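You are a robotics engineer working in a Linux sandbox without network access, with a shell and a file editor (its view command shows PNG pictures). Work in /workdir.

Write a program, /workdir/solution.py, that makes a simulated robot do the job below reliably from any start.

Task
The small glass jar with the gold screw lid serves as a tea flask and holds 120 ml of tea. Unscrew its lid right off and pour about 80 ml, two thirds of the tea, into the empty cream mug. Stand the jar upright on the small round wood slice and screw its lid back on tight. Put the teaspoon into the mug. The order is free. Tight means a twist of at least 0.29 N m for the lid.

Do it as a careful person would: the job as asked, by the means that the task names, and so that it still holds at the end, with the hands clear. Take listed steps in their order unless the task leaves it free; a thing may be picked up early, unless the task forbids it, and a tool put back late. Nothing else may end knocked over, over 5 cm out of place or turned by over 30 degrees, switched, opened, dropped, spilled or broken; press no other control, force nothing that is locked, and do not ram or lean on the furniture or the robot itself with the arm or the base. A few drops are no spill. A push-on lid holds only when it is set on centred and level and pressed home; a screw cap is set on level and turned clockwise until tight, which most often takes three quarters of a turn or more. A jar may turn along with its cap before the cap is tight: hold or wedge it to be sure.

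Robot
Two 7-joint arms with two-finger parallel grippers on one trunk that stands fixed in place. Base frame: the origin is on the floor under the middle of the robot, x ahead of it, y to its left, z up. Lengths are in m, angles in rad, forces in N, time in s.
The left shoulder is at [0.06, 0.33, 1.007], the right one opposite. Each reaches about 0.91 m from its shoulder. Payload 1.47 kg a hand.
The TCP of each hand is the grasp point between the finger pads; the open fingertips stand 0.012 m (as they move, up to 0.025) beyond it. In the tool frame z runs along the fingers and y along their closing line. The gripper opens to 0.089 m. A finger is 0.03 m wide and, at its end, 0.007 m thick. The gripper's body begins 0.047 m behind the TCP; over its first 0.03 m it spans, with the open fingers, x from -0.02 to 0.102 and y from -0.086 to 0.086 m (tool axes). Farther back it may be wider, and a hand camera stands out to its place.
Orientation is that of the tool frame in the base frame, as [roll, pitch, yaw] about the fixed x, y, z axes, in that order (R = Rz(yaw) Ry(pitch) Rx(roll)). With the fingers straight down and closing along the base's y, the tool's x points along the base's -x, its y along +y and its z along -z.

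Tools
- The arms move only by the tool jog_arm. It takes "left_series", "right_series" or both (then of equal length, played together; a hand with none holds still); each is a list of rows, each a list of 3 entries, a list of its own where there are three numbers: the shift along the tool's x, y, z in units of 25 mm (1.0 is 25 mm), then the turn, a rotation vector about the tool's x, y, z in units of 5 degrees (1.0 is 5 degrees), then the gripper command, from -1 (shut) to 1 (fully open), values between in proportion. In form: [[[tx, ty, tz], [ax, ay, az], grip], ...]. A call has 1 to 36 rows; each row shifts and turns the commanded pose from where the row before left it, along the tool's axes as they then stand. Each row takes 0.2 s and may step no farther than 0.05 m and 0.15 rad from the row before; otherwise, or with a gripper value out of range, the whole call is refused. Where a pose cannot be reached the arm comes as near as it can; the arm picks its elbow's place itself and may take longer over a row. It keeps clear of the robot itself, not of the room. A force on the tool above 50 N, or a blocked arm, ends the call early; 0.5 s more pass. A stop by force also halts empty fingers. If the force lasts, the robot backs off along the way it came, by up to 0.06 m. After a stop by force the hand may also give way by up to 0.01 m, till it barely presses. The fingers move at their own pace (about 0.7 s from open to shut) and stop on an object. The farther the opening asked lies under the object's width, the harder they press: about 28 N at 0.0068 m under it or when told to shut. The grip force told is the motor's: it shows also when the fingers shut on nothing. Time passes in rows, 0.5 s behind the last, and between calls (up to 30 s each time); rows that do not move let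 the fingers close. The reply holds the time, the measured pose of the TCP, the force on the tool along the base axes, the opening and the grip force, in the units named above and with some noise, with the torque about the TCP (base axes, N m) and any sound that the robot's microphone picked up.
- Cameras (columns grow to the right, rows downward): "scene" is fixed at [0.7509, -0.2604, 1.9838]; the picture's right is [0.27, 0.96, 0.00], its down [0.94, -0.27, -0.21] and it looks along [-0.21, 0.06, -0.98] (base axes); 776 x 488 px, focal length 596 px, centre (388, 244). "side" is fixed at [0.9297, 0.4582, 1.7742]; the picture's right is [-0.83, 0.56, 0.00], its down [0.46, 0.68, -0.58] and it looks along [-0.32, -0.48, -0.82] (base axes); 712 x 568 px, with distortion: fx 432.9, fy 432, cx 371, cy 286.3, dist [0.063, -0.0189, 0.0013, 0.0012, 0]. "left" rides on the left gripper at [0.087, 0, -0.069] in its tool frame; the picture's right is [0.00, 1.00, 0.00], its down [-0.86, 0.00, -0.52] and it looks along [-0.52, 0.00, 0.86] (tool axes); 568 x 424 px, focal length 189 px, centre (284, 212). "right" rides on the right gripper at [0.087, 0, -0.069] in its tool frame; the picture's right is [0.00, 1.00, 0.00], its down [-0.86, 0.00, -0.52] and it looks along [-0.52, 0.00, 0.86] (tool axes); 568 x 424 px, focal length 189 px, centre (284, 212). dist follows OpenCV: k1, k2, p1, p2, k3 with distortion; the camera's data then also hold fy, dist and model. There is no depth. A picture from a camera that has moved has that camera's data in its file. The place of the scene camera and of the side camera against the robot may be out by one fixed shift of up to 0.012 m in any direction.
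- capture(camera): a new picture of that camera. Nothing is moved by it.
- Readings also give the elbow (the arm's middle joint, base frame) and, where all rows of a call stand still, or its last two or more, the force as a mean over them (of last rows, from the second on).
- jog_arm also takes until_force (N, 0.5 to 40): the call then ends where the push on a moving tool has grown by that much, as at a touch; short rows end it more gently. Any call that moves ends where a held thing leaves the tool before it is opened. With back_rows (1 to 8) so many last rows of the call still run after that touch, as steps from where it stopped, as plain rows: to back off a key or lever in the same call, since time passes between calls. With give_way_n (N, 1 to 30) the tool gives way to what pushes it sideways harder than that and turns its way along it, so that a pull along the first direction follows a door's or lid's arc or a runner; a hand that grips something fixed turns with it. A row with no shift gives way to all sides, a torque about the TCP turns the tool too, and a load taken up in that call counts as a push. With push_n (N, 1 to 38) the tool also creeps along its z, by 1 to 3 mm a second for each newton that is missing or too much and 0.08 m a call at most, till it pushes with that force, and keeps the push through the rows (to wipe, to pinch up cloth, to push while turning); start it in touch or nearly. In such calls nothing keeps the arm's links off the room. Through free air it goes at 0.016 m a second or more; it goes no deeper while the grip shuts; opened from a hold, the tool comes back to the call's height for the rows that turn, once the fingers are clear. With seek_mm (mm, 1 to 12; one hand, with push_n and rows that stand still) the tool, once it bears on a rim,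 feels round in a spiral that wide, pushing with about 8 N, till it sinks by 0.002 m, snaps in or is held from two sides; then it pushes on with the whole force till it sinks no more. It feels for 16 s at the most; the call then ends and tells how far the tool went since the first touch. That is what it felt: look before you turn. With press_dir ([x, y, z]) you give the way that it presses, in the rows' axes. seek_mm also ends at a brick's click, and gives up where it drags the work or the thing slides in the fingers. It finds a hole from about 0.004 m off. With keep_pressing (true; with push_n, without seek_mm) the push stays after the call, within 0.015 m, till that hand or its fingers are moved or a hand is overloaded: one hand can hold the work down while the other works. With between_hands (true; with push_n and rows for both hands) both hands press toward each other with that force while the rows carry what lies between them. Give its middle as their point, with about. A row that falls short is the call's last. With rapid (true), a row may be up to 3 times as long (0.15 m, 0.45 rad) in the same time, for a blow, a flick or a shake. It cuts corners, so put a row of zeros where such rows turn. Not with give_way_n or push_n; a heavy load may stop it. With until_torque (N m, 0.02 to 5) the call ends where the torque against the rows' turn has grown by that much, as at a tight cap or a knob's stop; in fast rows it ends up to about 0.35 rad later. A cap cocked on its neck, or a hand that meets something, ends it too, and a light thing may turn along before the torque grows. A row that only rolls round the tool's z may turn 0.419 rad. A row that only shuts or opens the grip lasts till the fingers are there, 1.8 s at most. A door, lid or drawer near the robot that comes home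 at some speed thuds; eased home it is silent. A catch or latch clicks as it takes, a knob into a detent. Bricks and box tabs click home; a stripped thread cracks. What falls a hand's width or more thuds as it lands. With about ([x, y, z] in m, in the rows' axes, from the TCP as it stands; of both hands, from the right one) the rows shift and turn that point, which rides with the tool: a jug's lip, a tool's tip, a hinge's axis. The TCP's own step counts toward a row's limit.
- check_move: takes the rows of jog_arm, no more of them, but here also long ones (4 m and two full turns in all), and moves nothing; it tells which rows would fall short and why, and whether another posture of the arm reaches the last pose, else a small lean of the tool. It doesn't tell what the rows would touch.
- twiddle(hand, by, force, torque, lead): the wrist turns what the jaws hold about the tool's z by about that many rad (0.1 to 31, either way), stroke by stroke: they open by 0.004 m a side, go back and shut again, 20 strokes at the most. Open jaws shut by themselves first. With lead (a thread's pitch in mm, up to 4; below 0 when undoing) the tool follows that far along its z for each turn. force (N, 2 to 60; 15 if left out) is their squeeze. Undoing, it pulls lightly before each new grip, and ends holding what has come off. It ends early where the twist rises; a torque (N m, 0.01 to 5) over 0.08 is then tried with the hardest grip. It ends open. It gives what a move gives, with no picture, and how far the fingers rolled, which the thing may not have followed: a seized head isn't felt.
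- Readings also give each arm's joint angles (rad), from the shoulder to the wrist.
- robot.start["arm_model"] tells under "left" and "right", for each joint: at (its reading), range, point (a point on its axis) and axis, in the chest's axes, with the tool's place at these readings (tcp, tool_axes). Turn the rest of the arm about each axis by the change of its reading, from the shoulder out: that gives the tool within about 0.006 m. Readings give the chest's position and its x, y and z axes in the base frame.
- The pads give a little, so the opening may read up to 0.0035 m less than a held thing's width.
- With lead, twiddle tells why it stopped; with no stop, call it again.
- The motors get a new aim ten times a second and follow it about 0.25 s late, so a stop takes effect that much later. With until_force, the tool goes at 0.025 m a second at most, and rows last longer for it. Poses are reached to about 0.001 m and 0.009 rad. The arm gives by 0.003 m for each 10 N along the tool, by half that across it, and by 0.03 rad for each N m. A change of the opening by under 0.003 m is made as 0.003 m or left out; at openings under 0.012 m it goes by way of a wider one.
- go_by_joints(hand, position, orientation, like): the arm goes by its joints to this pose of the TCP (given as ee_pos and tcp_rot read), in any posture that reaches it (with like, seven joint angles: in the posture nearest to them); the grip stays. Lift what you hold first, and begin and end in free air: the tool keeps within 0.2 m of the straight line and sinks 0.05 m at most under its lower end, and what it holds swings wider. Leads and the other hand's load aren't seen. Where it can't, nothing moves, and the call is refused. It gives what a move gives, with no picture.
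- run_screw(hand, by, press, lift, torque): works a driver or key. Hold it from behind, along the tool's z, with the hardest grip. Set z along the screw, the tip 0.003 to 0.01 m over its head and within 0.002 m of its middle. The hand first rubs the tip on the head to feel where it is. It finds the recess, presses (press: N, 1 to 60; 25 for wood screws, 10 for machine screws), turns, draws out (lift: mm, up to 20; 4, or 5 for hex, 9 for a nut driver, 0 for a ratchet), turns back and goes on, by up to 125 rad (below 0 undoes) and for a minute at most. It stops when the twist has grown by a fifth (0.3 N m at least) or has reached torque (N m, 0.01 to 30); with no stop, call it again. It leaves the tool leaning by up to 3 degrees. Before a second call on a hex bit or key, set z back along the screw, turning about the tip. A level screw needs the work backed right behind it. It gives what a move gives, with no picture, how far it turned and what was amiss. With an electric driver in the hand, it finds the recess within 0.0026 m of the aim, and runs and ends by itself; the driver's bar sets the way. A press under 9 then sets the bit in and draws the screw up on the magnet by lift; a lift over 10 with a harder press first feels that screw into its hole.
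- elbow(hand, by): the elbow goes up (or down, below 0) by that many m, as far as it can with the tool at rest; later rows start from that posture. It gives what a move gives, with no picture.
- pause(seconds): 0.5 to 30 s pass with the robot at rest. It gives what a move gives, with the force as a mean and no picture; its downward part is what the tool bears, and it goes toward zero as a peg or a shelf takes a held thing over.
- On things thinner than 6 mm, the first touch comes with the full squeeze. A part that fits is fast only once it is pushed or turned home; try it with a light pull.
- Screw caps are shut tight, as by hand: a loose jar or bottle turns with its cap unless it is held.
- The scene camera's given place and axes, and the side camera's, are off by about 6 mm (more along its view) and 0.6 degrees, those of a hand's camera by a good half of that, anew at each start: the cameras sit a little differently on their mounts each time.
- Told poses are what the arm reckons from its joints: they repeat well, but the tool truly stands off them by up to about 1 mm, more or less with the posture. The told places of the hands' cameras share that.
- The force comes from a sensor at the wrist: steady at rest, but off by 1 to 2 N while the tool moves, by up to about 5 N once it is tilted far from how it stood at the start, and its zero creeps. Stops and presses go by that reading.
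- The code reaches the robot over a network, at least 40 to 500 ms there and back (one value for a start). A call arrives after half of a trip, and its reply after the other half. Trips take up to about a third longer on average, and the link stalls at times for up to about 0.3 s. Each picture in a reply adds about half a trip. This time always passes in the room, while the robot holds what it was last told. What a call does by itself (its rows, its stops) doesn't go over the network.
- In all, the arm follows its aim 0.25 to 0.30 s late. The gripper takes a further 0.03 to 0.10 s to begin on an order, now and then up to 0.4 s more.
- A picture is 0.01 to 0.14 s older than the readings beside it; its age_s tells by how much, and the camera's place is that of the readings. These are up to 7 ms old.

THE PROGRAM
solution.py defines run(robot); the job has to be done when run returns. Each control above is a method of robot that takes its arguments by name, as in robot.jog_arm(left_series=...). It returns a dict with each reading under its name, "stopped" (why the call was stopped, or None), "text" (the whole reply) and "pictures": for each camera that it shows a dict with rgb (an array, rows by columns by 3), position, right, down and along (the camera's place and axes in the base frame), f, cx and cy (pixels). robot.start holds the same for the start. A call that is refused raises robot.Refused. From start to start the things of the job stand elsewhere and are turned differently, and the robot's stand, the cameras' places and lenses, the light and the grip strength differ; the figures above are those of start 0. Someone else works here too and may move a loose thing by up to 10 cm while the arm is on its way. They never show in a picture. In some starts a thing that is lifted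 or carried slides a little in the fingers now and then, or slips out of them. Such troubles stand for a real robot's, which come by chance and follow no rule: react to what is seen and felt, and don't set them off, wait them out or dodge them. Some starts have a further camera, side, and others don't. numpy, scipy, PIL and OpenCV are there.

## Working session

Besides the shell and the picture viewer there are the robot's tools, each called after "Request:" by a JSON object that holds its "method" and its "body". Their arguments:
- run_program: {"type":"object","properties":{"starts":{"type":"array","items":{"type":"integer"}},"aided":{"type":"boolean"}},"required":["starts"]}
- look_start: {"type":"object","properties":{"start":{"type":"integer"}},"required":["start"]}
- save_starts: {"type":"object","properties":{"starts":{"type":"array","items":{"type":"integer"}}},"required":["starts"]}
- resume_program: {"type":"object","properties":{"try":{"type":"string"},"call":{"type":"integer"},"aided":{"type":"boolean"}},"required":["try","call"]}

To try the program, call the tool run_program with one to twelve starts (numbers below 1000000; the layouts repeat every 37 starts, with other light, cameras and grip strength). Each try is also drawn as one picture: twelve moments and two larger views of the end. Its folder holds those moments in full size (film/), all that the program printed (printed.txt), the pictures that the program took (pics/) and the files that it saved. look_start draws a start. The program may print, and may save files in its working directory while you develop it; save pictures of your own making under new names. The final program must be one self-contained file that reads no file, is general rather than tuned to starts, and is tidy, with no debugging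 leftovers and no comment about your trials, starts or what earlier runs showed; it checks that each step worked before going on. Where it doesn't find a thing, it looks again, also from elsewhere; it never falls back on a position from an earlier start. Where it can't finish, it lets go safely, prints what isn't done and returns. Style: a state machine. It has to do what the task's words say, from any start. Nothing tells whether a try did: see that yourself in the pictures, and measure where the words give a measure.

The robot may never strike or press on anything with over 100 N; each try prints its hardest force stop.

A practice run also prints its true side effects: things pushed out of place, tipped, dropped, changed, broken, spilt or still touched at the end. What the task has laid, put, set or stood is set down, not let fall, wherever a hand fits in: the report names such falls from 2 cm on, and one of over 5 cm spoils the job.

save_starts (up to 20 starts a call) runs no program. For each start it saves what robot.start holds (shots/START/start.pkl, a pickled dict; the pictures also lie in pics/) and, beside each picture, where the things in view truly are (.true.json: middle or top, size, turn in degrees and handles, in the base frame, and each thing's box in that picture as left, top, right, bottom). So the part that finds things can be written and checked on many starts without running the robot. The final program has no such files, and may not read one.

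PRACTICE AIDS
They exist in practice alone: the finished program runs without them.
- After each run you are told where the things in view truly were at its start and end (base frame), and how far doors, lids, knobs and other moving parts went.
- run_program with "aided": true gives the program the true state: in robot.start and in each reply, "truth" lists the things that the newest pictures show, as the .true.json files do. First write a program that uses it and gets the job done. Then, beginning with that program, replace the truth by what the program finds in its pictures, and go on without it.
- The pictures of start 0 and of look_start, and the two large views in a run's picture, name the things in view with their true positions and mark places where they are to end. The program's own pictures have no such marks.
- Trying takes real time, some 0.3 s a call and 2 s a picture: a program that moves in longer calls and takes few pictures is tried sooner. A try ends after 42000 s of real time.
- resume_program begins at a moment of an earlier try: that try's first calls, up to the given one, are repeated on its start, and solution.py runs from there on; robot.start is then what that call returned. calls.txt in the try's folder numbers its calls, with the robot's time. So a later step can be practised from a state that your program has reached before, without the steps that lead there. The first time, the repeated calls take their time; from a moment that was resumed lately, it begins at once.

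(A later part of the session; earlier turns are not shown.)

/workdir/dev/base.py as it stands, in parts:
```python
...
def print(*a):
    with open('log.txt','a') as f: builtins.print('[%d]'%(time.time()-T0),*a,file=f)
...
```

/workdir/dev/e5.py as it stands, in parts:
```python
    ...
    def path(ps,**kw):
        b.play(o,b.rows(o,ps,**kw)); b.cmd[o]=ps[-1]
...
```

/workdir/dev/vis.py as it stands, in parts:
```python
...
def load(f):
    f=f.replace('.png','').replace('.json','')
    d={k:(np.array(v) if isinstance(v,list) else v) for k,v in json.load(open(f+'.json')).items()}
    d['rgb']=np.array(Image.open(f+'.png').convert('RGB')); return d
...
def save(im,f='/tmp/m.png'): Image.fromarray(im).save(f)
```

```bash
cd /workdir; nproc; free -g; ls; ls dev runs | head -80; cat dev/base.py; cat dev/vis.py
```

```text
2
               total        used        free      shared  buff/cache   available
Mem:               3           0           3           0           0           3
Swap:              0           0           0
dev
mont.py
pics
runs
shots
solution.py
start0
summ.py
summ2.py
dev:
base.py
e1.py
e2.py
e3.py
e4.py
e5.py
e6.py
vis.py

runs:
003_start0
004_start1
004_start2
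004_start3
004_start4
004_start5
004_start6
004_start7
004_start9
005_start2
006_start2
007_start2
008_start2
009_start0
009_start10
009_start11
009_start12
009_start16
009_start22
009_start26
009_start3
009_start31
009_start8
import numpy as np, cv2, pickle, time
from scipy.spatial.transform import Rotation as Rot
UP=np.array([0,0,1.])
import builtins
T0=time.time()
def print(*a):
    with open('log.txt','a') as f: builtins.print('[%d]'%(time.time()-T0),*a,file=f)
def unit(v):
    v=np.asarray(v,float); return v/np.linalg.norm(v)
def rv(v): return Rot.from_rotvec(np.asarray(v,float)).as_matrix()
def logR(R): return Rot.from_matrix(R).as_rotvec()
def tool(heading,lean,roll=0.):
    """fingers down, leaned so that they point toward heading; camera outward/up for roll=0"""
    h=np.radians(heading);l=np.radians(lean)
    f=np.array([np.cos(h),np.sin(h),0])
    z=f*np.sin(l)-UP*np.cos(l); x=f*np.cos(l)+UP*np.sin(l)
    return np.column_stack([x,np.cross(z,x),z])@rv([0,0,np.radians(roll)])
class Bot:
    def __init__(s,robot):
        s.r=robot; s.last=robot.start; s.grip={h:(1. if robot.start[h+'_grasp_force']<5 else -1.) for h in('left','right')}
        s.truth={}
        s.note(robot.start); s.cmd={h:s.pose(h) for h in s.grip}
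    def note(s,rep):
        if 'left_ee_pos' in rep: s.last=rep
        t=rep.get('truth')
        if t:
            for x in (t['things'] if isinstance(t,dict) and 'things' in t else t):
                if isinstance(x,dict): s.truth[x['name']]=x
        return rep
    def pose(s,h):
        return np.array(s.last[h+'_ee_pos']),Rot.from_euler('xyz',s.last[h+'_tcp_rot']).as_matrix()
    def show(s,tag,h=None):
        L=s.last
        for k in ([h] if h else ['left','right']):
            print(tag,'t',L['time_s'],k,L[k+'_ee_pos'],L[k+'_tcp_rot'],'F',L[k+'_contact_force'],'T',L[k+'_wrist_torque'],'w',L[k+'_grip_width'],L[k+'_grasp_force'],'q',L[k+'_joint angles'])
    def rows(s,h,poses,step=0.04,turn=0.13):
        p,R=s.cmd[h]; out=[]
        for p1,R1 in poses:
            p1=np.asarray(p1,float)
            a=logR(R.T@R1); n=max(1,int(np.ceil(max(np.linalg.norm(p1-p)/step,np.linalg.norm(a)/turn))))
            d=(p1-p)/n
            for i in range(n):
                out.append([(R.T@d/0.025).tolist(),(np.degrees(a/n)/5).tolist(),s.grip[h]]); R=R@rv(a/n)
            p=p1
        return out
    def play(s,h,rows,**kw):
        for i in range(0,len(rows),36):
            rep=s.note(s.r.jog_arm(**{h+'_series':rows[i:i+36]},**kw))
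            if rep['stopped']: print('STOP',rep['stopped']); break
        return rep
    def move(s,h,p,R=None,step=0.04,turn=0.13,**kw):
        if R is None: R=s.cmd[h][1]
        rep=s.play(h,s.rows(h,[(p,R)],step,turn),**kw)
        s.cmd[h]=s.pose(h) if rep['stopped'] or 'push_n' in kw or 'give_way_n' in kw else (np.array(p,float),R)
        q,Q=s.pose(h); e=np.linalg.norm(q-p); a=np.linalg.norm(logR(Q.T@R))
        if e>0.002 or a>0.015: print('  off',h,np.round(q-p,4),round(a,3))
        return rep
    def setgrip(s,h,w,n=1):
        s.grip[h]=float(np.clip(2*w/0.089-1,-1,1))
        return s.play(h,[[[0,0,0],[0,0,0],s.grip[h]]]*n)
    def cap(s,c):
        return s.note(s.r.capture(camera=c))['pictures'][c]
SH={'left':np.array([0.06,0.33,1.007]),'right':np.array([0.06,-0.33,1.007])}
def az(h,p): return np.degrees(np.arctan2(p[1]-SH[h][1],p[0]-SH[h][0]))
def dist(h,p): return np.hypot(p[1]-SH[h][1],p[0]-SH[h][0])
class Kin:
    def __init__(s,start,h):
        m=start['arm_model'][h]; c=np.array(start['chest position'])
        s.at=np.array(m['at']); s.rng=np.array(m['range']); s.P=np.array(m['point'])+c; s.A=np.array([unit(a) for a in m['axis']])
        s.p=np.array(m['tcp'])+c; s.R=Rot.from_matrix(np.array(m['tool_axes']).T).as_matrix(); s.h=h; s.sg=np.sign(s.A[0][2])
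    def fk(s,q):
        Rs=Rot.from_rotvec(s.A*(q-s.at)[:,None]).as_matrix()
        R=np.eye(3);t=np.zeros(3);P=[];A=[]
        for i in range(7):
            P.append(R@s.P[i]+t);A.append(R@s.A[i])
            t=t+R@(s.P[i]-Rs[i]@s.P[i]);R=R@Rs[i]
        return R@s.p+t,R@s.R,np.array(P),np.array(A)
    def ik(s,p,R,q,lock3=True):
        q=np.array(q,float)
        for i in range(80):
            c,C,P,A=s.fk(q); e=np.r_[p-c,0.3*logR(R@C.T)]
            if np.linalg.norm(e)<2e-4: return q
            J=np.vstack([np.cross(A,c-P).T,0.3*A.T])
            W=np.array([1,1,0.1 if lock3 else 1,1,1,1,1]); J=J*W
            d=W*(J.T@np.linalg.solve(J@J.T+1e-4*np.eye(6),e)); d*=min(1,0.3/np.abs(d).max())
            q=np.clip(q+d,s.rng[:,0]+0.03,s.rng[:,1]-0.03)
        return None
def goj(b,h,p,R,like):
    rep=b.note(b.r.go_by_joints(hand=h,position=list(map(float,p)),orientation=Rot.from_matrix(R).as_euler('xyz').tolist(),like=list(map(float,like)))); b.cmd[h]=(np.array(p,float),R)
    return rep
def plain(b,h,p,R):
    k=Kin(b.r.start,h); q=k.ik(np.array(p),R,[k.sg*np.radians(az(h,p)),0.3,0,1.7,0,0.8,0]); return goj(b,h,p,R,q)
def tr(b,n,cam='scene'):
    b.cap(cam); t=b.truth.get(n); print('   TRUE',[[v for k,v in b.truth[m].items() if k not in('size',)] for m in ([n,'lid'] if n=='button jar' and 'lid' in b.truth else [n])]); return np.array(t['centre'])
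import json,numpy as np,cv2
from PIL import Image
def load(f):
    f=f.replace('.png','').replace('.json','')
    d={k:(np.array(v) if isinstance(v,list) else v) for k,v in json.load(open(f+'.json')).items()}
    d['rgb']=np.array(Image.open(f+'.png').convert('RGB')); return d
def proj(c,P):
    d=np.asarray(P)-c['position']; z=d@c['along']; x=d@c['right']/z; y=d@c['down']/z
    if 'dist' in c:
        k1,k2,p1,p2,k3=c['dist']; r=x*x+y*y; f=1+k1*r+k2*r*r+k3*r**3
        x,y=x*f+2*p1*x*y+p2*(r+2*x*x),y*f+p1*(r+2*y*y)+2*p2*x*y
    return np.stack([c['cx']+c['f']*x,c['cy']+c.get('fy',c['f'])*y],-1)-0.5
def plane(c,o,u,v,ur,vr,res=0.0004,grid=0.01):
    U,V=np.meshgrid(np.arange(ur[0],ur[1],res),np.arange(vr[1],vr[0],-res))
    P=np.array(o)+U[...,None]*np.array(u)+V[...,None]*np.array(v); m=proj(c,P).astype(np.float32)
    im=cv2.remap(c['rgb'],m[...,0],m[...,1],cv2.INTER_CUBIC)
    if grid:
        ov=im.copy()
        for a in np.arange(np.ceil(ur[0]/grid),ur[1]/grid):
            x=int(round((a*grid-ur[0])/res)); cv2.line(ov,(x,0),(x,im.shape[0]),(0,255,255) if a%5 else (0,255,0),1)
            if a%2==0: cv2.putText(im,str(int(a*grid*1000)),(x+1,10),0,0.35,(0,0,255))
        for a in np.arange(np.ceil(vr[0]/grid),vr[1]/grid):
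            y=int(round((vr[1]-a*grid)/res)); cv2.line(ov,(0,y),(im.shape[1],y),(0,255,255) if a%5 else (0,255,0),1)
            if a%2==0: cv2.putText(im,str(int(a*grid*1000)),(0,y-1),0,0.35,(0,0,255))
        im=cv2.addWeighted(im,0.75,ov,0.25,0)
    return im
def row(ims):
    h=max(i.shape[0] for i in ims); return np.hstack([np.pad(i,((0,h-i.shape[0]),(0,4),(0,0))) for i in ims])
def col(ims):
    w=max(i.shape[1] for i in ims); return np.vstack([np.pad(i,((0,4),(0,w-i.shape[1]),(0,0))) for i in ims])
def save(im,f='/tmp/m.png'): Image.fromarray(im).save(f)
```

```bash
cd /workdir; cat dev/e5.py; cat dev/e6.py; cat mont.py; cat summ.py
```

```text
def run(robot):
    b=Bot(robot)
    j=np.array(b.truth['button jar']['centre'])
    h,o='right','left'
    for k,y in (('left',0.42),('right',-0.42)): plain(b,k,[0.68,y,1.0],tool(0,25))
    lean=10; R=tool(az(h,j),lean); l=np.radians(lean)
    def grasp(j,R):
        f=unit(R[:,2]*[1,1,0])
        return np.array([j[0],j[1],0.825+0.021*np.cos(l)+0.015*np.sin(l)])-f*0.012*np.sin(l)
    g=grasp(j,R)
    b.move(h,g+UP*0.05,R); j=tr(b,'button jar',h); g=grasp(j,R); b.move(h,g+UP*0.05,R)
    b.move(h,g,R,step=0.015); b.setgrip(h,0); 
    rel=R.T@(j*[1,1,0]+UP*0.75-g)
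    b.move(h,g+UP*0.13,R,step=0.015)
    S=np.array([0.68,-0.18,0.93]); R=tool(az(h,S),lean)
    b.move(h,S-R@rel,R,step=0.02)
    Q=tool(az(o,S),97); f=unit(Q[:,2]*[1,1,0]); H=S+UP*0.03
    plain(b,o,H-f*0.10,tool(az(o,S),60)); b.show('pre0',o); b.move(o,H-f*0.08,Q); b.show('pre',o)
    b.move(o,H,Q,step=0.015); b.setgrip(o,0); b.show('held',o)
    assert b.last['left_grip_width']>0.06 and abs(b.last['left_joint angles'][4])<0.6
    b.setgrip(h,0.089)
    T=S+UP*0.099
    b.move(h,T+UP*0.02,tool(az(h,S),0,155),turn=0.14)
    b.move(h,T,step=0.015); b.setgrip(h,0); b.show('lid gripped',h)
    rows=b.rows(h,[(T+UP*0.003*k/10,tool(az(h,S),0,155-31*k)) for k in range(1,11)],turn=0.28); b.play(h,rows); b.cmd[h]=(T+UP*0.003,tool(az(h,S),0,-155)); b.show('undone',h)
    b.move(h,T+UP*0.028,step=0.004,until_force=8); b.show('pull',h)
    if b.last['stopped']: return
    b.move(h,T+[-0.03,-0.19,0.03],step=0.02); b.show('away',h); tr(b,'button jar',o)
    m=b.truth['mug']; u=np.radians(m['yaw']); M=np.array(m['centre'])-0.019*np.array([np.cos(u),np.sin(u),0]); M[2]=0.845
    hd=az(o,M); Q0=tool(hd,97); d=unit(Q0[:,2]*[1,1,0]); ax=np.cross(UP,d)
    def at(th,up,back):
        Rj=rv(ax*np.radians(th)); lip=M+UP*up-d*back
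        return lip-Rj@(UP*0.058+d*0.025),Rj@Q0
    def path(ps,**kw):
        b.play(o,b.rows(o,ps,**kw)); b.cmd[o]=ps[-1]
    b.move(o,H+UP*0.03,tool(az(o,S),72),turn=0.08)
    b.move(o,*at(25,0.14,0.03),step=0.03); b.show('over',o)
    b.move(o,*at(48,0.06,0.012),step=0.015,turn=0.06); b.show('48',o); tr(b,'button jar',o)
    up=lambda th: np.interp(th,[48,60,80],[0.06,0.042,0.027])
    path([at(th,up(th),0.012) for th in np.arange(50,71,2.)]); b.show('70',o); b.cap(o)
    path([at(th,up(th),0.012) for th in np.arange(72,77,2.)]+[at(76,up(76),0.012)]*8); b.show('76',o); tr(b,'button jar',o); print(b.truth['mug'])
    path([at(60,up(60),0.012),at(48,0.06,0.012),at(25,0.14,0.03)],turn=0.08); b.show('back',o); b.cap(o)
    b.move(o,H+UP*0.03,tool(az(o,S),72),step=0.03); b.move(o,H,Q,turn=0.08); b.show('back',o); tr(b,'button jar',o)
    b.move(h,T+UP*0.025,step=0.02); 
    b.move(h,T-UP*0.005,step=0.002,until_force=5); b.show('seated',h)
    rep=b.note(robot.jog_arm(right_series=[[[0,0,0],[0,0,3],-1]]*15,push_n=5,until_torque=0.3)); b.show('screw',h); print(rep['stopped'])
    rep=b.note(robot.jog_arm(right_series=[[[0,0,0],[0,0,0.5],-1]]*34,until_torque=0.55)); b.show('screw',h); print(rep['stopped'])
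    b.setgrip(h,0.089); b.cmd[h]=b.pose(h); b.move(h,T+UP*0.02,R); b.move(h,S-R@rel,R); b.setgrip(h,0); b.setgrip(o,0.089); b.move(o,H-f*0.08); tr(b,'button jar',o)
    b.move(o,H-f*0.12+[0,0.1,0.03],tool(az(o,S),60)); R=tool(hd,35); b.move(o,M+UP*0.07-d*0.07,R); b.cap(o); b.show('end',o); print(b.truth['mug'])
def run(robot):
    b=Bot(robot); shots=[]
    def cap(tag,h):
        c=b.cap(h); shots.append((tag,h,c,b.pose(h),dict(b.truth))); pickle.dump(shots,open('shots.pkl','wb'))
    for k,y in (('left',0.25),('right',-0.25)):
        plain(b,k,[0.56,y,1.0],tool(0,35))
    for k in SH: cap('survey',k)
    for n in ('button jar','birch slice','mug'):
        p=np.array(b.truth[n]['centre']); h=min(SH,key=lambda k:dist(k,p)); f=unit((p-SH[h])*[1,1,0])
        plain(b,h,p*[1,1,0]-f*0.04+UP*0.93,tool(az(h,p),28)); cap(n,h)
        plain(b,h,[0.56,0.3*np.sign(SH[h][1]),1.0],tool(0,35))
    h='left'
    def sp():
        t=b.truth['teaspoon']; u=np.array([np.cos(np.radians(t['yaw'])),np.sin(np.radians(t['yaw'])),0]); g=np.array(t['centre'])-u*0.055; g[2]=0.75
        f=unit((g-SH[h])*[1,1,0]); lean=np.radians(np.clip((dist(h,g)-0.69)/0.004,0,30))
        z=f*np.sin(lean)-UP*np.cos(lean); y=unit(np.cross(z,-u)); R=np.column_stack([np.cross(y,z),y,z])
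        return g-z*0.0245+UP*(abs(R[2,0])*0.015),R
    g,R=sp(); k=Kin(robot.start,h)
    for j7 in (0,2.5,-2.5):
        q=k.ik(g+UP*0.15,R,[k.sg*np.radians(az(h,g)),0.5,0,1.5,0,0.8,j7],False)
        if q is not None: break
    print('tilt x,y',np.degrees(R[2,:2]),q)
    if q is None: return
    goj(b,h,g+UP*0.15,R,q); cap('teaspoon',h); g,R=sp()
    b.move(h,g+UP*0.06,R); cap('teaspoon',h); g,R=sp(); b.grip[h]=-0.5
    b.move(h,g+UP*0.02,R); cap('teaspoon',h); g,R=sp(); b.move(h,g+UP*0.012,R)
    b.move(h,g-UP*0.004,R,step=0.0015,until_force=3); b.show('touch',h); print('dz',b.pose(h)[0][2]-g[2])
    g=b.pose(h)[0]+UP*0.0005; b.move(h,g,R); b.setgrip(h,0.013); b.move(h,g-UP*abs(R[2,1])*0.006); b.setgrip(h,0); b.show('grip',h)
    def rel():
        cap('held',h); p,Q=b.pose(h); t=b.truth['teaspoon']; print('rel',np.round(Q.T@(t['centre']-p),3),t['tilt'],b.last['left_grip_width'],b.last['stopped'])
    b.move(h,g+UP*0.15,R,step=0.015); rel()
    for i in range(2): b.move(h,g+UP*0.15+[-0.08,0.05,0],R,step=0.015); b.move(h,g+UP*0.15,R,step=0.015)
    rel()
    b.move(h,g+UP*0.002,R,step=0.015); b.setgrip(h,0.03); b.move(h,g+UP*0.1,R)
import sys
from PIL import Image,ImageDraw
out=sys.argv[1];cols=int(sys.argv[2]);sc=float(sys.argv[3]);fs=sys.argv[4:]
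ims=[Image.open(f).convert('RGB') for f in fs]
w=int(ims[0].width*sc);h=int(ims[0].height*sc)
W=Image.new('RGB',(w*cols,h*((len(ims)+cols-1)//cols)))
for i,(im,f) in enumerate(zip(ims,fs)):
    im=im.resize((w,h),Image.BICUBIC); ImageDraw.Draw(im).text((3,3),f[-38:],fill=(0,255,0)); W.paste(im,((i%cols)*w,(i//cols)*h))
W.save(out)
import pickle,json,glob,sys,os,numpy as np
for s in sorted(int(x) for x in os.listdir('shots')):
    d=pickle.load(open(f'shots/{s}/start.pkl','rb'))
    T={}
    for f in glob.glob(f'shots/{s}/pics/*.true.json'):
        for t in json.load(open(f))['things']: T.setdefault(t['name'],t).setdefault('cams',[]).append(f.split('_')[-1][:2])
    p=d['pictures']['scene']
    print(s,'chest',d['chest position'],'L',d['left_ee_pos'],'R',d['right_ee_pos'],list(d['pictures']),p['position'],p['f'],p['rgb'].shape,'dist' in p, d['pictures']['left']['f'],d['pictures']['left']['rgb'].shape)
    for n,t in T.items(): print('    ',n,t['centre'],t['size'],t['yaw'],t['foot_top_z'],t.get('handles'),t['cams'])
```

```bash
cd /workdir; cat > /tmp/v1.py <<'E'
import sys,pickle,numpy as np,cv2
sys.path.insert(0,'dev'); from vis import *
ims=[]
for s in (0,3,8,10):
    sh=pickle.load(open(f'runs/009_start{s}/shots.pkl','rb'))
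    ims.append(row([sh[0][2]['rgb'],sh[1][2]['rgb']]))
    print(s,[ (t[0],t[1]) for t in sh], sh[0][2]['rgb'].shape, sh[0][2]['f'])
save(col(ims))
E
python3 /tmp/v1.py; for s in 0 3 8 10 16 22 26; do echo == $s; cut -c1-260 runs/009_start$s/log.txt; done
```

```text
0 [('survey', 'left'), ('survey', 'right'), ('button jar', 'right'), ('birch slice', 'right'), ('mug', 'left'), ('teaspoon', 'left'), ('teaspoon', 'left'), ('teaspoon', 'left'), ('held', 'left'), ('held', 'left')] (424, 568, 3) 189.0
3 [('survey', 'left'), ('survey', 'right'), ('button jar', 'right'), ('birch slice', 'right'), ('mug', 'right'), ('teaspoon', 'left'), ('teaspoon', 'left'), ('teaspoon', 'left'), ('held', 'left'), ('held', 'left')] (424, 568, 3) 189.0
8 [('survey', 'left'), ('survey', 'right'), ('button jar', 'right'), ('birch slice', 'right'), ('mug', 'left'), ('teaspoon', 'left'), ('teaspoon', 'left'), ('teaspoon', 'left'), ('held', 'left'), ('held', 'left')] (424, 568, 3) 189.0
10 [('survey', 'left'), ('survey', 'right'), ('button jar', 'right'), ('birch slice', 'left'), ('mug', 'left'), ('teaspoon', 'left'), ('teaspoon', 'left'), ('teaspoon', 'left'), ('held', 'left'), ('held', 'left')] (424, 568, 3) 189.0
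== 0
[26] tilt x,y [-0.53647156 -2.10220016] [-0.08680896  0.91623406  0.29908646  0.83254393 -0.24213479  1.38156827
 -1.73127658]
[34]   off left [ 0.0023 -0.0006  0.0054] 0.011
[39] STOP stopped in row 9 (left hand): the force on the tool changed by as much as was asked; the commanded pose now lies on the row's line, as far along as the tool got
[39]   off left [-0.0001  0.0001  0.0054] 0.001
[39] touch t 31.5 left [0.7569, 0.2975, 0.776] [-3.106, 0.009, -1.867] F [0.1, 0.2, 0.8] T [-0.03, 0.05, 0.0] w 0.0221 0.3 q [-0.094, 1.025, 0.25, 1.066, -0.246, 1.042, -1.712]
[39] dz 0.0013771230209661534
[44] grip t 35.3 left [0.7571, 0.2972, 0.7766] [-3.105, 0.009, -1.868] F [0.4, -0.1, 1.0] T [0.0, 0.04, 0.0] w 0.0083 28.8 q [-0.094, 1.023, 0.25, 1.066, -0.246, 1.04, -1.712]
[50] rel [-0.055  0.001  0.018] 3 0.0083 None
[65] rel [-0.055  0.001  0.017] 3 0.0083 None
== 3
[24] tilt x,y [21.30821652  6.79173708] [ 0.29683589  0.86108813 -0.05184533  1.02547374  0.05059958  0.85489891
  0.28622972]
[36] STOP stopped in row 11 (left hand): the force on the tool changed by as much as was asked; the commanded pose now lies on the row's line, as far along as the tool got
[36]   off left [-0.0003  0.0004  0.006 ] 0.005
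[36] touch t 30.3 left [0.8045, 0.1259, 0.7801] [3.016, -0.377, 0.063] F [0.0, 0.2, 0.3] T [-0.02, 0.03, -0.01] w 0.0217 0.0 q [0.283, 1.049, -0.023, 1.121, 0.031, 0.576, 0.291]
[36] dz 0.001965014735654469
[41] grip t 34.2 left [0.8048, 0.1258, 0.7812] [3.007, -0.384, 0.066] F [-0.5, 0.4, 2.0] T [-0.07, 0.01, -0.02] w 0.0 22.5 q [0.278, 1.044, -0.017, 1.133, 0.035, 0.56, 0.286]
[46] rel [-0.107 -0.016  0.143] 5 0.0 None
[52]   off left [-0.001   0.0009 -0.0016] 0.006
[56] rel [-0.107 -0.015  0.143] 5 0.0 None
== 8
[27] tilt x,y [-1.04302511 -2.51336762] [-0.1893677   0.91551907  0.32247229  0.83997953 -0.26189745  1.36958701
 -1.8669976 ]
[38] STOP stopped in row 10 (left hand): the force on the tool changed by as much as was asked; the commanded pose now lies on the row's line, as far along as the tool got
[38]   off left [0.0009 0.     0.0056] 0.003
[38] touch t 36.2 left [0.7599, 0.3613, 0.7763] [-3.1, 0.016, -1.918] F [-0.5, 0.1, 1.0] T [-0.01, -0.02, 0.0] w 0.0221 0.0 q [-0.209, 1.037, 0.295, 1.056, -0.291, 1.042, -1.836]
[38] dz 0.0015545841861603904
[44] grip t 41.6 left [0.7593, 0.3614, 0.7778] [-3.094, 0.019, -1.918] F [-0.7, -0.2, 3.4] T [-0.01, 0.02, 0.01] w 0.0 22.7 q [-0.213, 1.025, 0.295, 1.075, -0.293, 1.028, -1.833]
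[47]   off left [-0.0014 -0.0008 -0.0013] 0.002
[49] rel [-0.055  0.003  0.17 ] 0 0.0 None
[51]   off left [-0.0019  0.0001 -0.0011] 0.004
[54]   off left [-0.002  -0.0001 -0.0005] 0.004
[57]   off left [-0.0016  0.0009 -0.0014] 0.004
[61] rel [-0.054  0.002  0.17 ] 0 0.0 None
== 10
[26] tilt x,y [-0.  0.] [ 0.49836032  0.3338761  -0.47347135  1.77731444  0.17106239  1.07115094
  2.56561015]
[39] STOP stopped in row 10 (left hand): the force on the tool changed by as much as was asked; the commanded pose now lies on the row's line, as far along as the tool got
[39]   off left [-0.0005  0.0002  0.004 ] 0.003
[39] touch t 35.2 left [0.6074, 0.2855, 0.7745] [-3.142, -0.003, 2.602] F [-0.2, 0.5, 0.5] T [-0.07, -0.01, 0.01] w 0.0221 0.1 q [0.44, 0.569, -0.387, 1.901, 0.309, 0.733, 2.478]
[39] dz 0.0
[45] grip t 40.0 left [0.6076, 0.2853, 0.7755] [3.136, 0.002, 2.602] F [-0.2, 0.3, 1.0] T [-0.02, 0.0, 0.01] w 0.0087 27.4 q [0.443, 0.564, -0.391, 1.909, 0.307, 0.723, 2.48]
[48] STOP stopped in row 6 (left hand): the held thing left the tool; the commanded pose is now the measured one
[48]   off left [ 0.     -0.0002 -0.0748] 0.003
[49] rel [-0.053  0.002  0.093] 18 0.0 stopped in row 6 (left hand): the held thing left the tool; the commanded pose is now the measured one
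[61] rel [-0.053  0.001  0.168] 18 0.0 None
== 16
[30] tilt x,y [  6.91161552 -23.56602614] [ 0.15495088  0.88223526  0.22073119  1.03642391 -0.22557674  0.79888247
 -1.18429951]
[45] STOP stopped in row 7 (left hand): the force on the tool changed by as much as was asked; the commanded pose now lies on the row's line, as far along as the tool got
[45]   off left [0.0004 0.0003 0.0108] 0.003
[45] touch t 38.2 left [0.8112, 0.1152, 0.7807] [-2.715, -0.119, -1.588] F [-0.8, 0.6, 0.8] T [-0.05, -0.04, -0.02] w 0.0221 0.1 q [0.159, 1.077, 0.192, 1.103, -0.284, 0.541, -1.136]
[45] dz 0.006755275298294006
[50] grip t 43.4 left [0.8111, 0.115, 0.7787] [-2.716, -0.119, -1.597] F [0.6, 0.1, 0.1] T [-0.02, 0.09, -0.02] w 0.0 22.7 q [0.155, 1.08, 0.197, 1.105, -0.284, 0.536, -1.147]
[55] rel [-0.073  0.062  0.155] 0 0.0 None
[66] rel [-0.073  0.061  0.155] 0 0.0 None
== 22
[27] tilt x,y [-0.22568236  0.72051278] [-0.05016709  0.92297226 -0.30845448  0.81672387  0.24817209  1.41649812
  1.78368568]
[39] STOP stopped in row 9 (left hand): the force on the tool changed by as much as was asked; the commanded pose now lies on the row's line, as far along as the tool got
[39]   off left [ 0.0008 -0.0003  0.0056] 0.004
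[39] touch t 33.9 left [0.6748, 0.4827, 0.7761] [-3.142, -0.002, 2.046] F [-0.2, -0.2, 0.3] T [0.04, -0.01, -0.01] w 0.0223 0.1 q [-0.031, 0.799, -0.279, 1.473, 0.251, 0.906, 1.66]
[39] dz 0.0016000000000000458
[44] grip t 38.2 left [0.6762, 0.4832, 0.7806] [3.135, -0.002, 2.037] F [0.2, -0.3, 6.1] T [0.09, 0.04, 0.02] w 0.0037 25.3 q [-0.031, 0.794, -0.281, 1.47, 0.25, 0.908, 1.653]
[50] rel [-0.055 -0.003  0.02 ] 92 0.0037 None
[65] rel [-0.055 -0.004  0.02 ] 92 0.0037 None
[74]   off left [-0.0012  0.0005 -0.0021] 0.007
== 26
[26] tilt x,y [  6.77641035 -19.06415339] [-0.11825025  0.86869223  0.20942262  1.01698916 -0.19886754  0.91097252
 -1.14294449]
[39] STOP stopped in row 6 (left hand): the force on the tool changed by as much as was asked; the commanded pose now lies on the row's line, as far along as the tool got
[39]   off left [ 0.0003 -0.0001  0.0115] 0.001
[39] touch t 32.7 left [0.8244, 0.3325, 0.7822] [-2.801, -0.119, -1.246] F [-0.6, -0.3, 0.1] T [0.03, -0.06, 0.03] w 0.022 0.0 q [-0.106, 1.04, 0.168, 1.124, -0.22, 0.632, -1.119]
[39] dz 0.0075043429889940505
[43] grip t 37.0 left [0.8245, 0.3325, 0.7801] [-2.801, -0.119, -1.246] F [-0.2, -0.2, -0.4] T [0.03, -0.07, 0.03] w 0.0 23.3 q [-0.106, 1.044, 0.168, 1.124, -0.22, 0.628, -1.119]
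[49] rel [-0.073  0.048  0.16 ] 0 0.0 None
[60] rel [-0.073  0.049  0.162] 0 0.0 None
```

View /tmp/m.png

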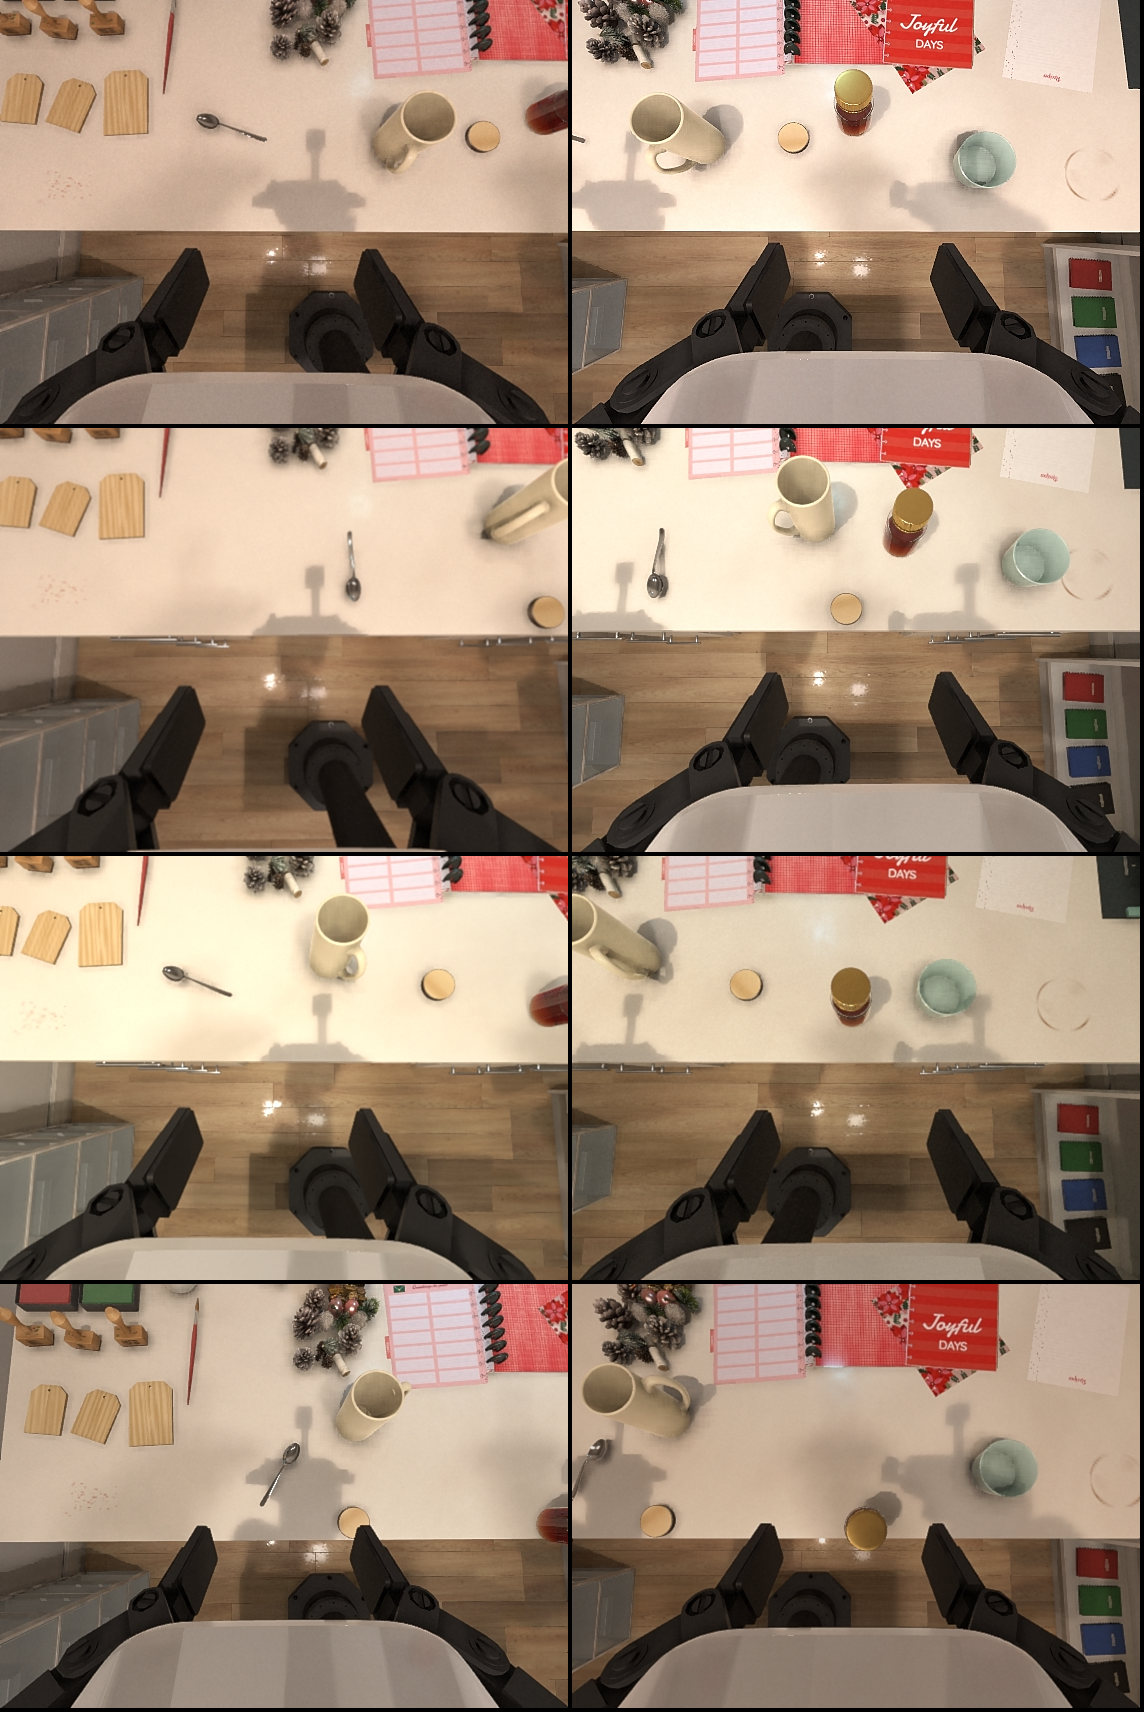

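View /workdir/start0/pics/000_scene.png

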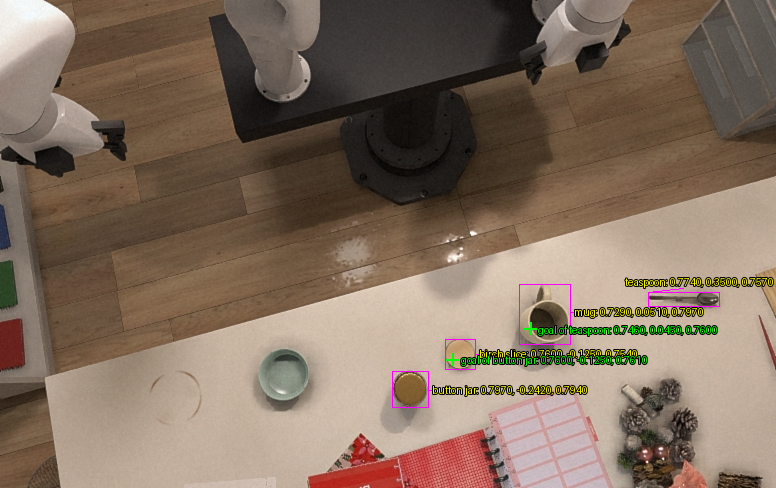

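```bash
cd /workdir; cat > /tmp/v1.py <<'E'
import sys,pickle,numpy as np,cv2
from scipy.spatial.transform import Rotation as Rot
sys.path.insert(0,'dev'); from vis import *
np.set_printoptions(precision=3,suppress=True,linewidth=200)
for s in range(0,40,2):
    d=pickle.load(open(f'shots/{s}/start.pkl','rb'))
    o=[]
    for h in('left','right'):
        c=d['pictures'][h]; R=Rot.from_euler('xyz',d[h+'_tcp_rot']).as_matrix(); p=np.array(d[h+'_ee_pos'])
        o+= [R.T@(np.array(c['position'])-p),R.T@np.array(c['along']),round(c['f']),c['rgb'].shape[:2],'dist' in c]
    print(s,*o)
ims=[]
for s in (0,8,22):
    sh=pickle.load(open(f'runs/009_start{s}/shots.pkl','rb'))
    ims.append(row([sh[i][2]['rgb'][60:400,134:434] for i in (5,6,7,8)]))
save(col(ims))
E
python3 /tmp/v1.py
```

```text
0 [ 0.087  0.    -0.07 ] [-0.517 -0.     0.856] 189 (424, 568) False [ 0.087  0.001 -0.07 ] [-0.516  0.001  0.856] 189 (424, 568) False
2 [ 0.085  0.    -0.068] [-0.517  0.002  0.856] 189 (424, 568) False [ 0.086  0.    -0.07 ] [-0.516  0.002  0.857] 189 (424, 568) False
4 [ 0.087 -0.    -0.07 ] [-0.517 -0.     0.856] 189 (424, 568) False [ 0.088 -0.    -0.07 ] [-0.517 -0.     0.856] 189 (424, 568) False
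6 [ 0.087 -0.    -0.07 ] [-0.519 -0.     0.855] 189 (424, 568) False [ 0.086 -0.    -0.068] [-0.519  0.002  0.855] 189 (424, 568) False
8 [ 0.087  0.    -0.07 ] [-0.518  0.002  0.856] 189 (424, 568) False [ 0.087  0.    -0.07 ] [-0.518  0.001  0.856] 189 (424, 568) False
10 [ 0.087 -0.    -0.07 ] [-0.517  0.     0.856] 189 (424, 568) False [ 0.087 -0.    -0.07 ] [-0.518  0.     0.856] 189 (424, 568) False
12 [ 0.087  0.    -0.069] [-0.517 -0.001  0.856] 189 (424, 568) False [ 0.087  0.    -0.07 ] [-0.518  0.     0.855] 189 (424, 568) False
14 [ 0.087  0.001 -0.07 ] [-0.517  0.     0.856] 189 (424, 568) False [ 0.086  0.001 -0.07 ] [-0.518  0.001  0.855] 189 (424, 568) False
16 [ 0.087  0.001 -0.07 ] [-0.516 -0.001  0.857] 189 (424, 568) False [ 0.087  0.    -0.07 ] [-0.516  0.001  0.856] 189 (424, 568) False
18 [ 0.087 -0.001 -0.07 ] [-0.517  0.001  0.856] 189 (424, 568) False [ 0.087 -0.001 -0.07 ] [-0.518  0.003  0.855] 189 (424, 568) False
20 [ 0.087 -0.001 -0.07 ] [-0.517 -0.001  0.856] 189 (424, 568) False [ 0.087 -0.001 -0.07 ] [-0.517 -0.002  0.856] 189 (424, 568) False
22 [ 0.086 -0.    -0.07 ] [-0.516 -0.001  0.857] 189 (424, 568) False [ 0.086 -0.    -0.07 ] [-0.516 -0.001  0.857] 189 (424, 568) False
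24 [ 0.086 -0.001 -0.07 ] [-0.516 -0.     0.856] 189 (424, 568) False [ 0.087 -0.001 -0.07 ] [-0.517 -0.001  0.856] 189 (424, 568) False
26 [ 0.087  0.    -0.07 ] [-0.517 -0.002  0.856] 189 (424, 568) False [ 0.087  0.001 -0.07 ] [-0.517 -0.001  0.856] 189 (424, 568) False
28 [ 0.087  0.001 -0.07 ] [-0.517  0.001  0.856] 189 (424, 568) False [ 0.086  0.001 -0.07 ] [-0.517  0.002  0.856] 189 (424, 568) False
30 [ 0.087  0.    -0.07 ] [-0.517  0.001  0.856] 189 (424, 568) False [ 0.087  0.001 -0.07 ] [-0.516  0.002  0.856] 189 (424, 568) False
32 [ 0.087 -0.    -0.07 ] [-0.516  0.     0.857] 189 (424, 568) False [ 0.087 -0.001 -0.07 ] [-0.517  0.     0.856] 189 (424, 568) False
34 [ 0.086  0.    -0.07 ] [-0.517 -0.     0.856] 189 (424, 568) False [ 0.086  0.    -0.07 ] [-0.518  0.     0.856] 189 (424, 568) False
36 [ 0.087  0.    -0.07 ] [-0.517  0.001  0.856] 189 (424, 568) False [ 0.087  0.001 -0.07 ] [-0.517 -0.001  0.856] 189 (424, 568) False
38 [ 0.087 -0.001 -0.07 ] [-0.517 -0.002  0.856] 189 (424, 568) False [ 0.086 -0.001 -0.07 ] [-0.517 -0.001  0.856] 189 (424, 568) False
```

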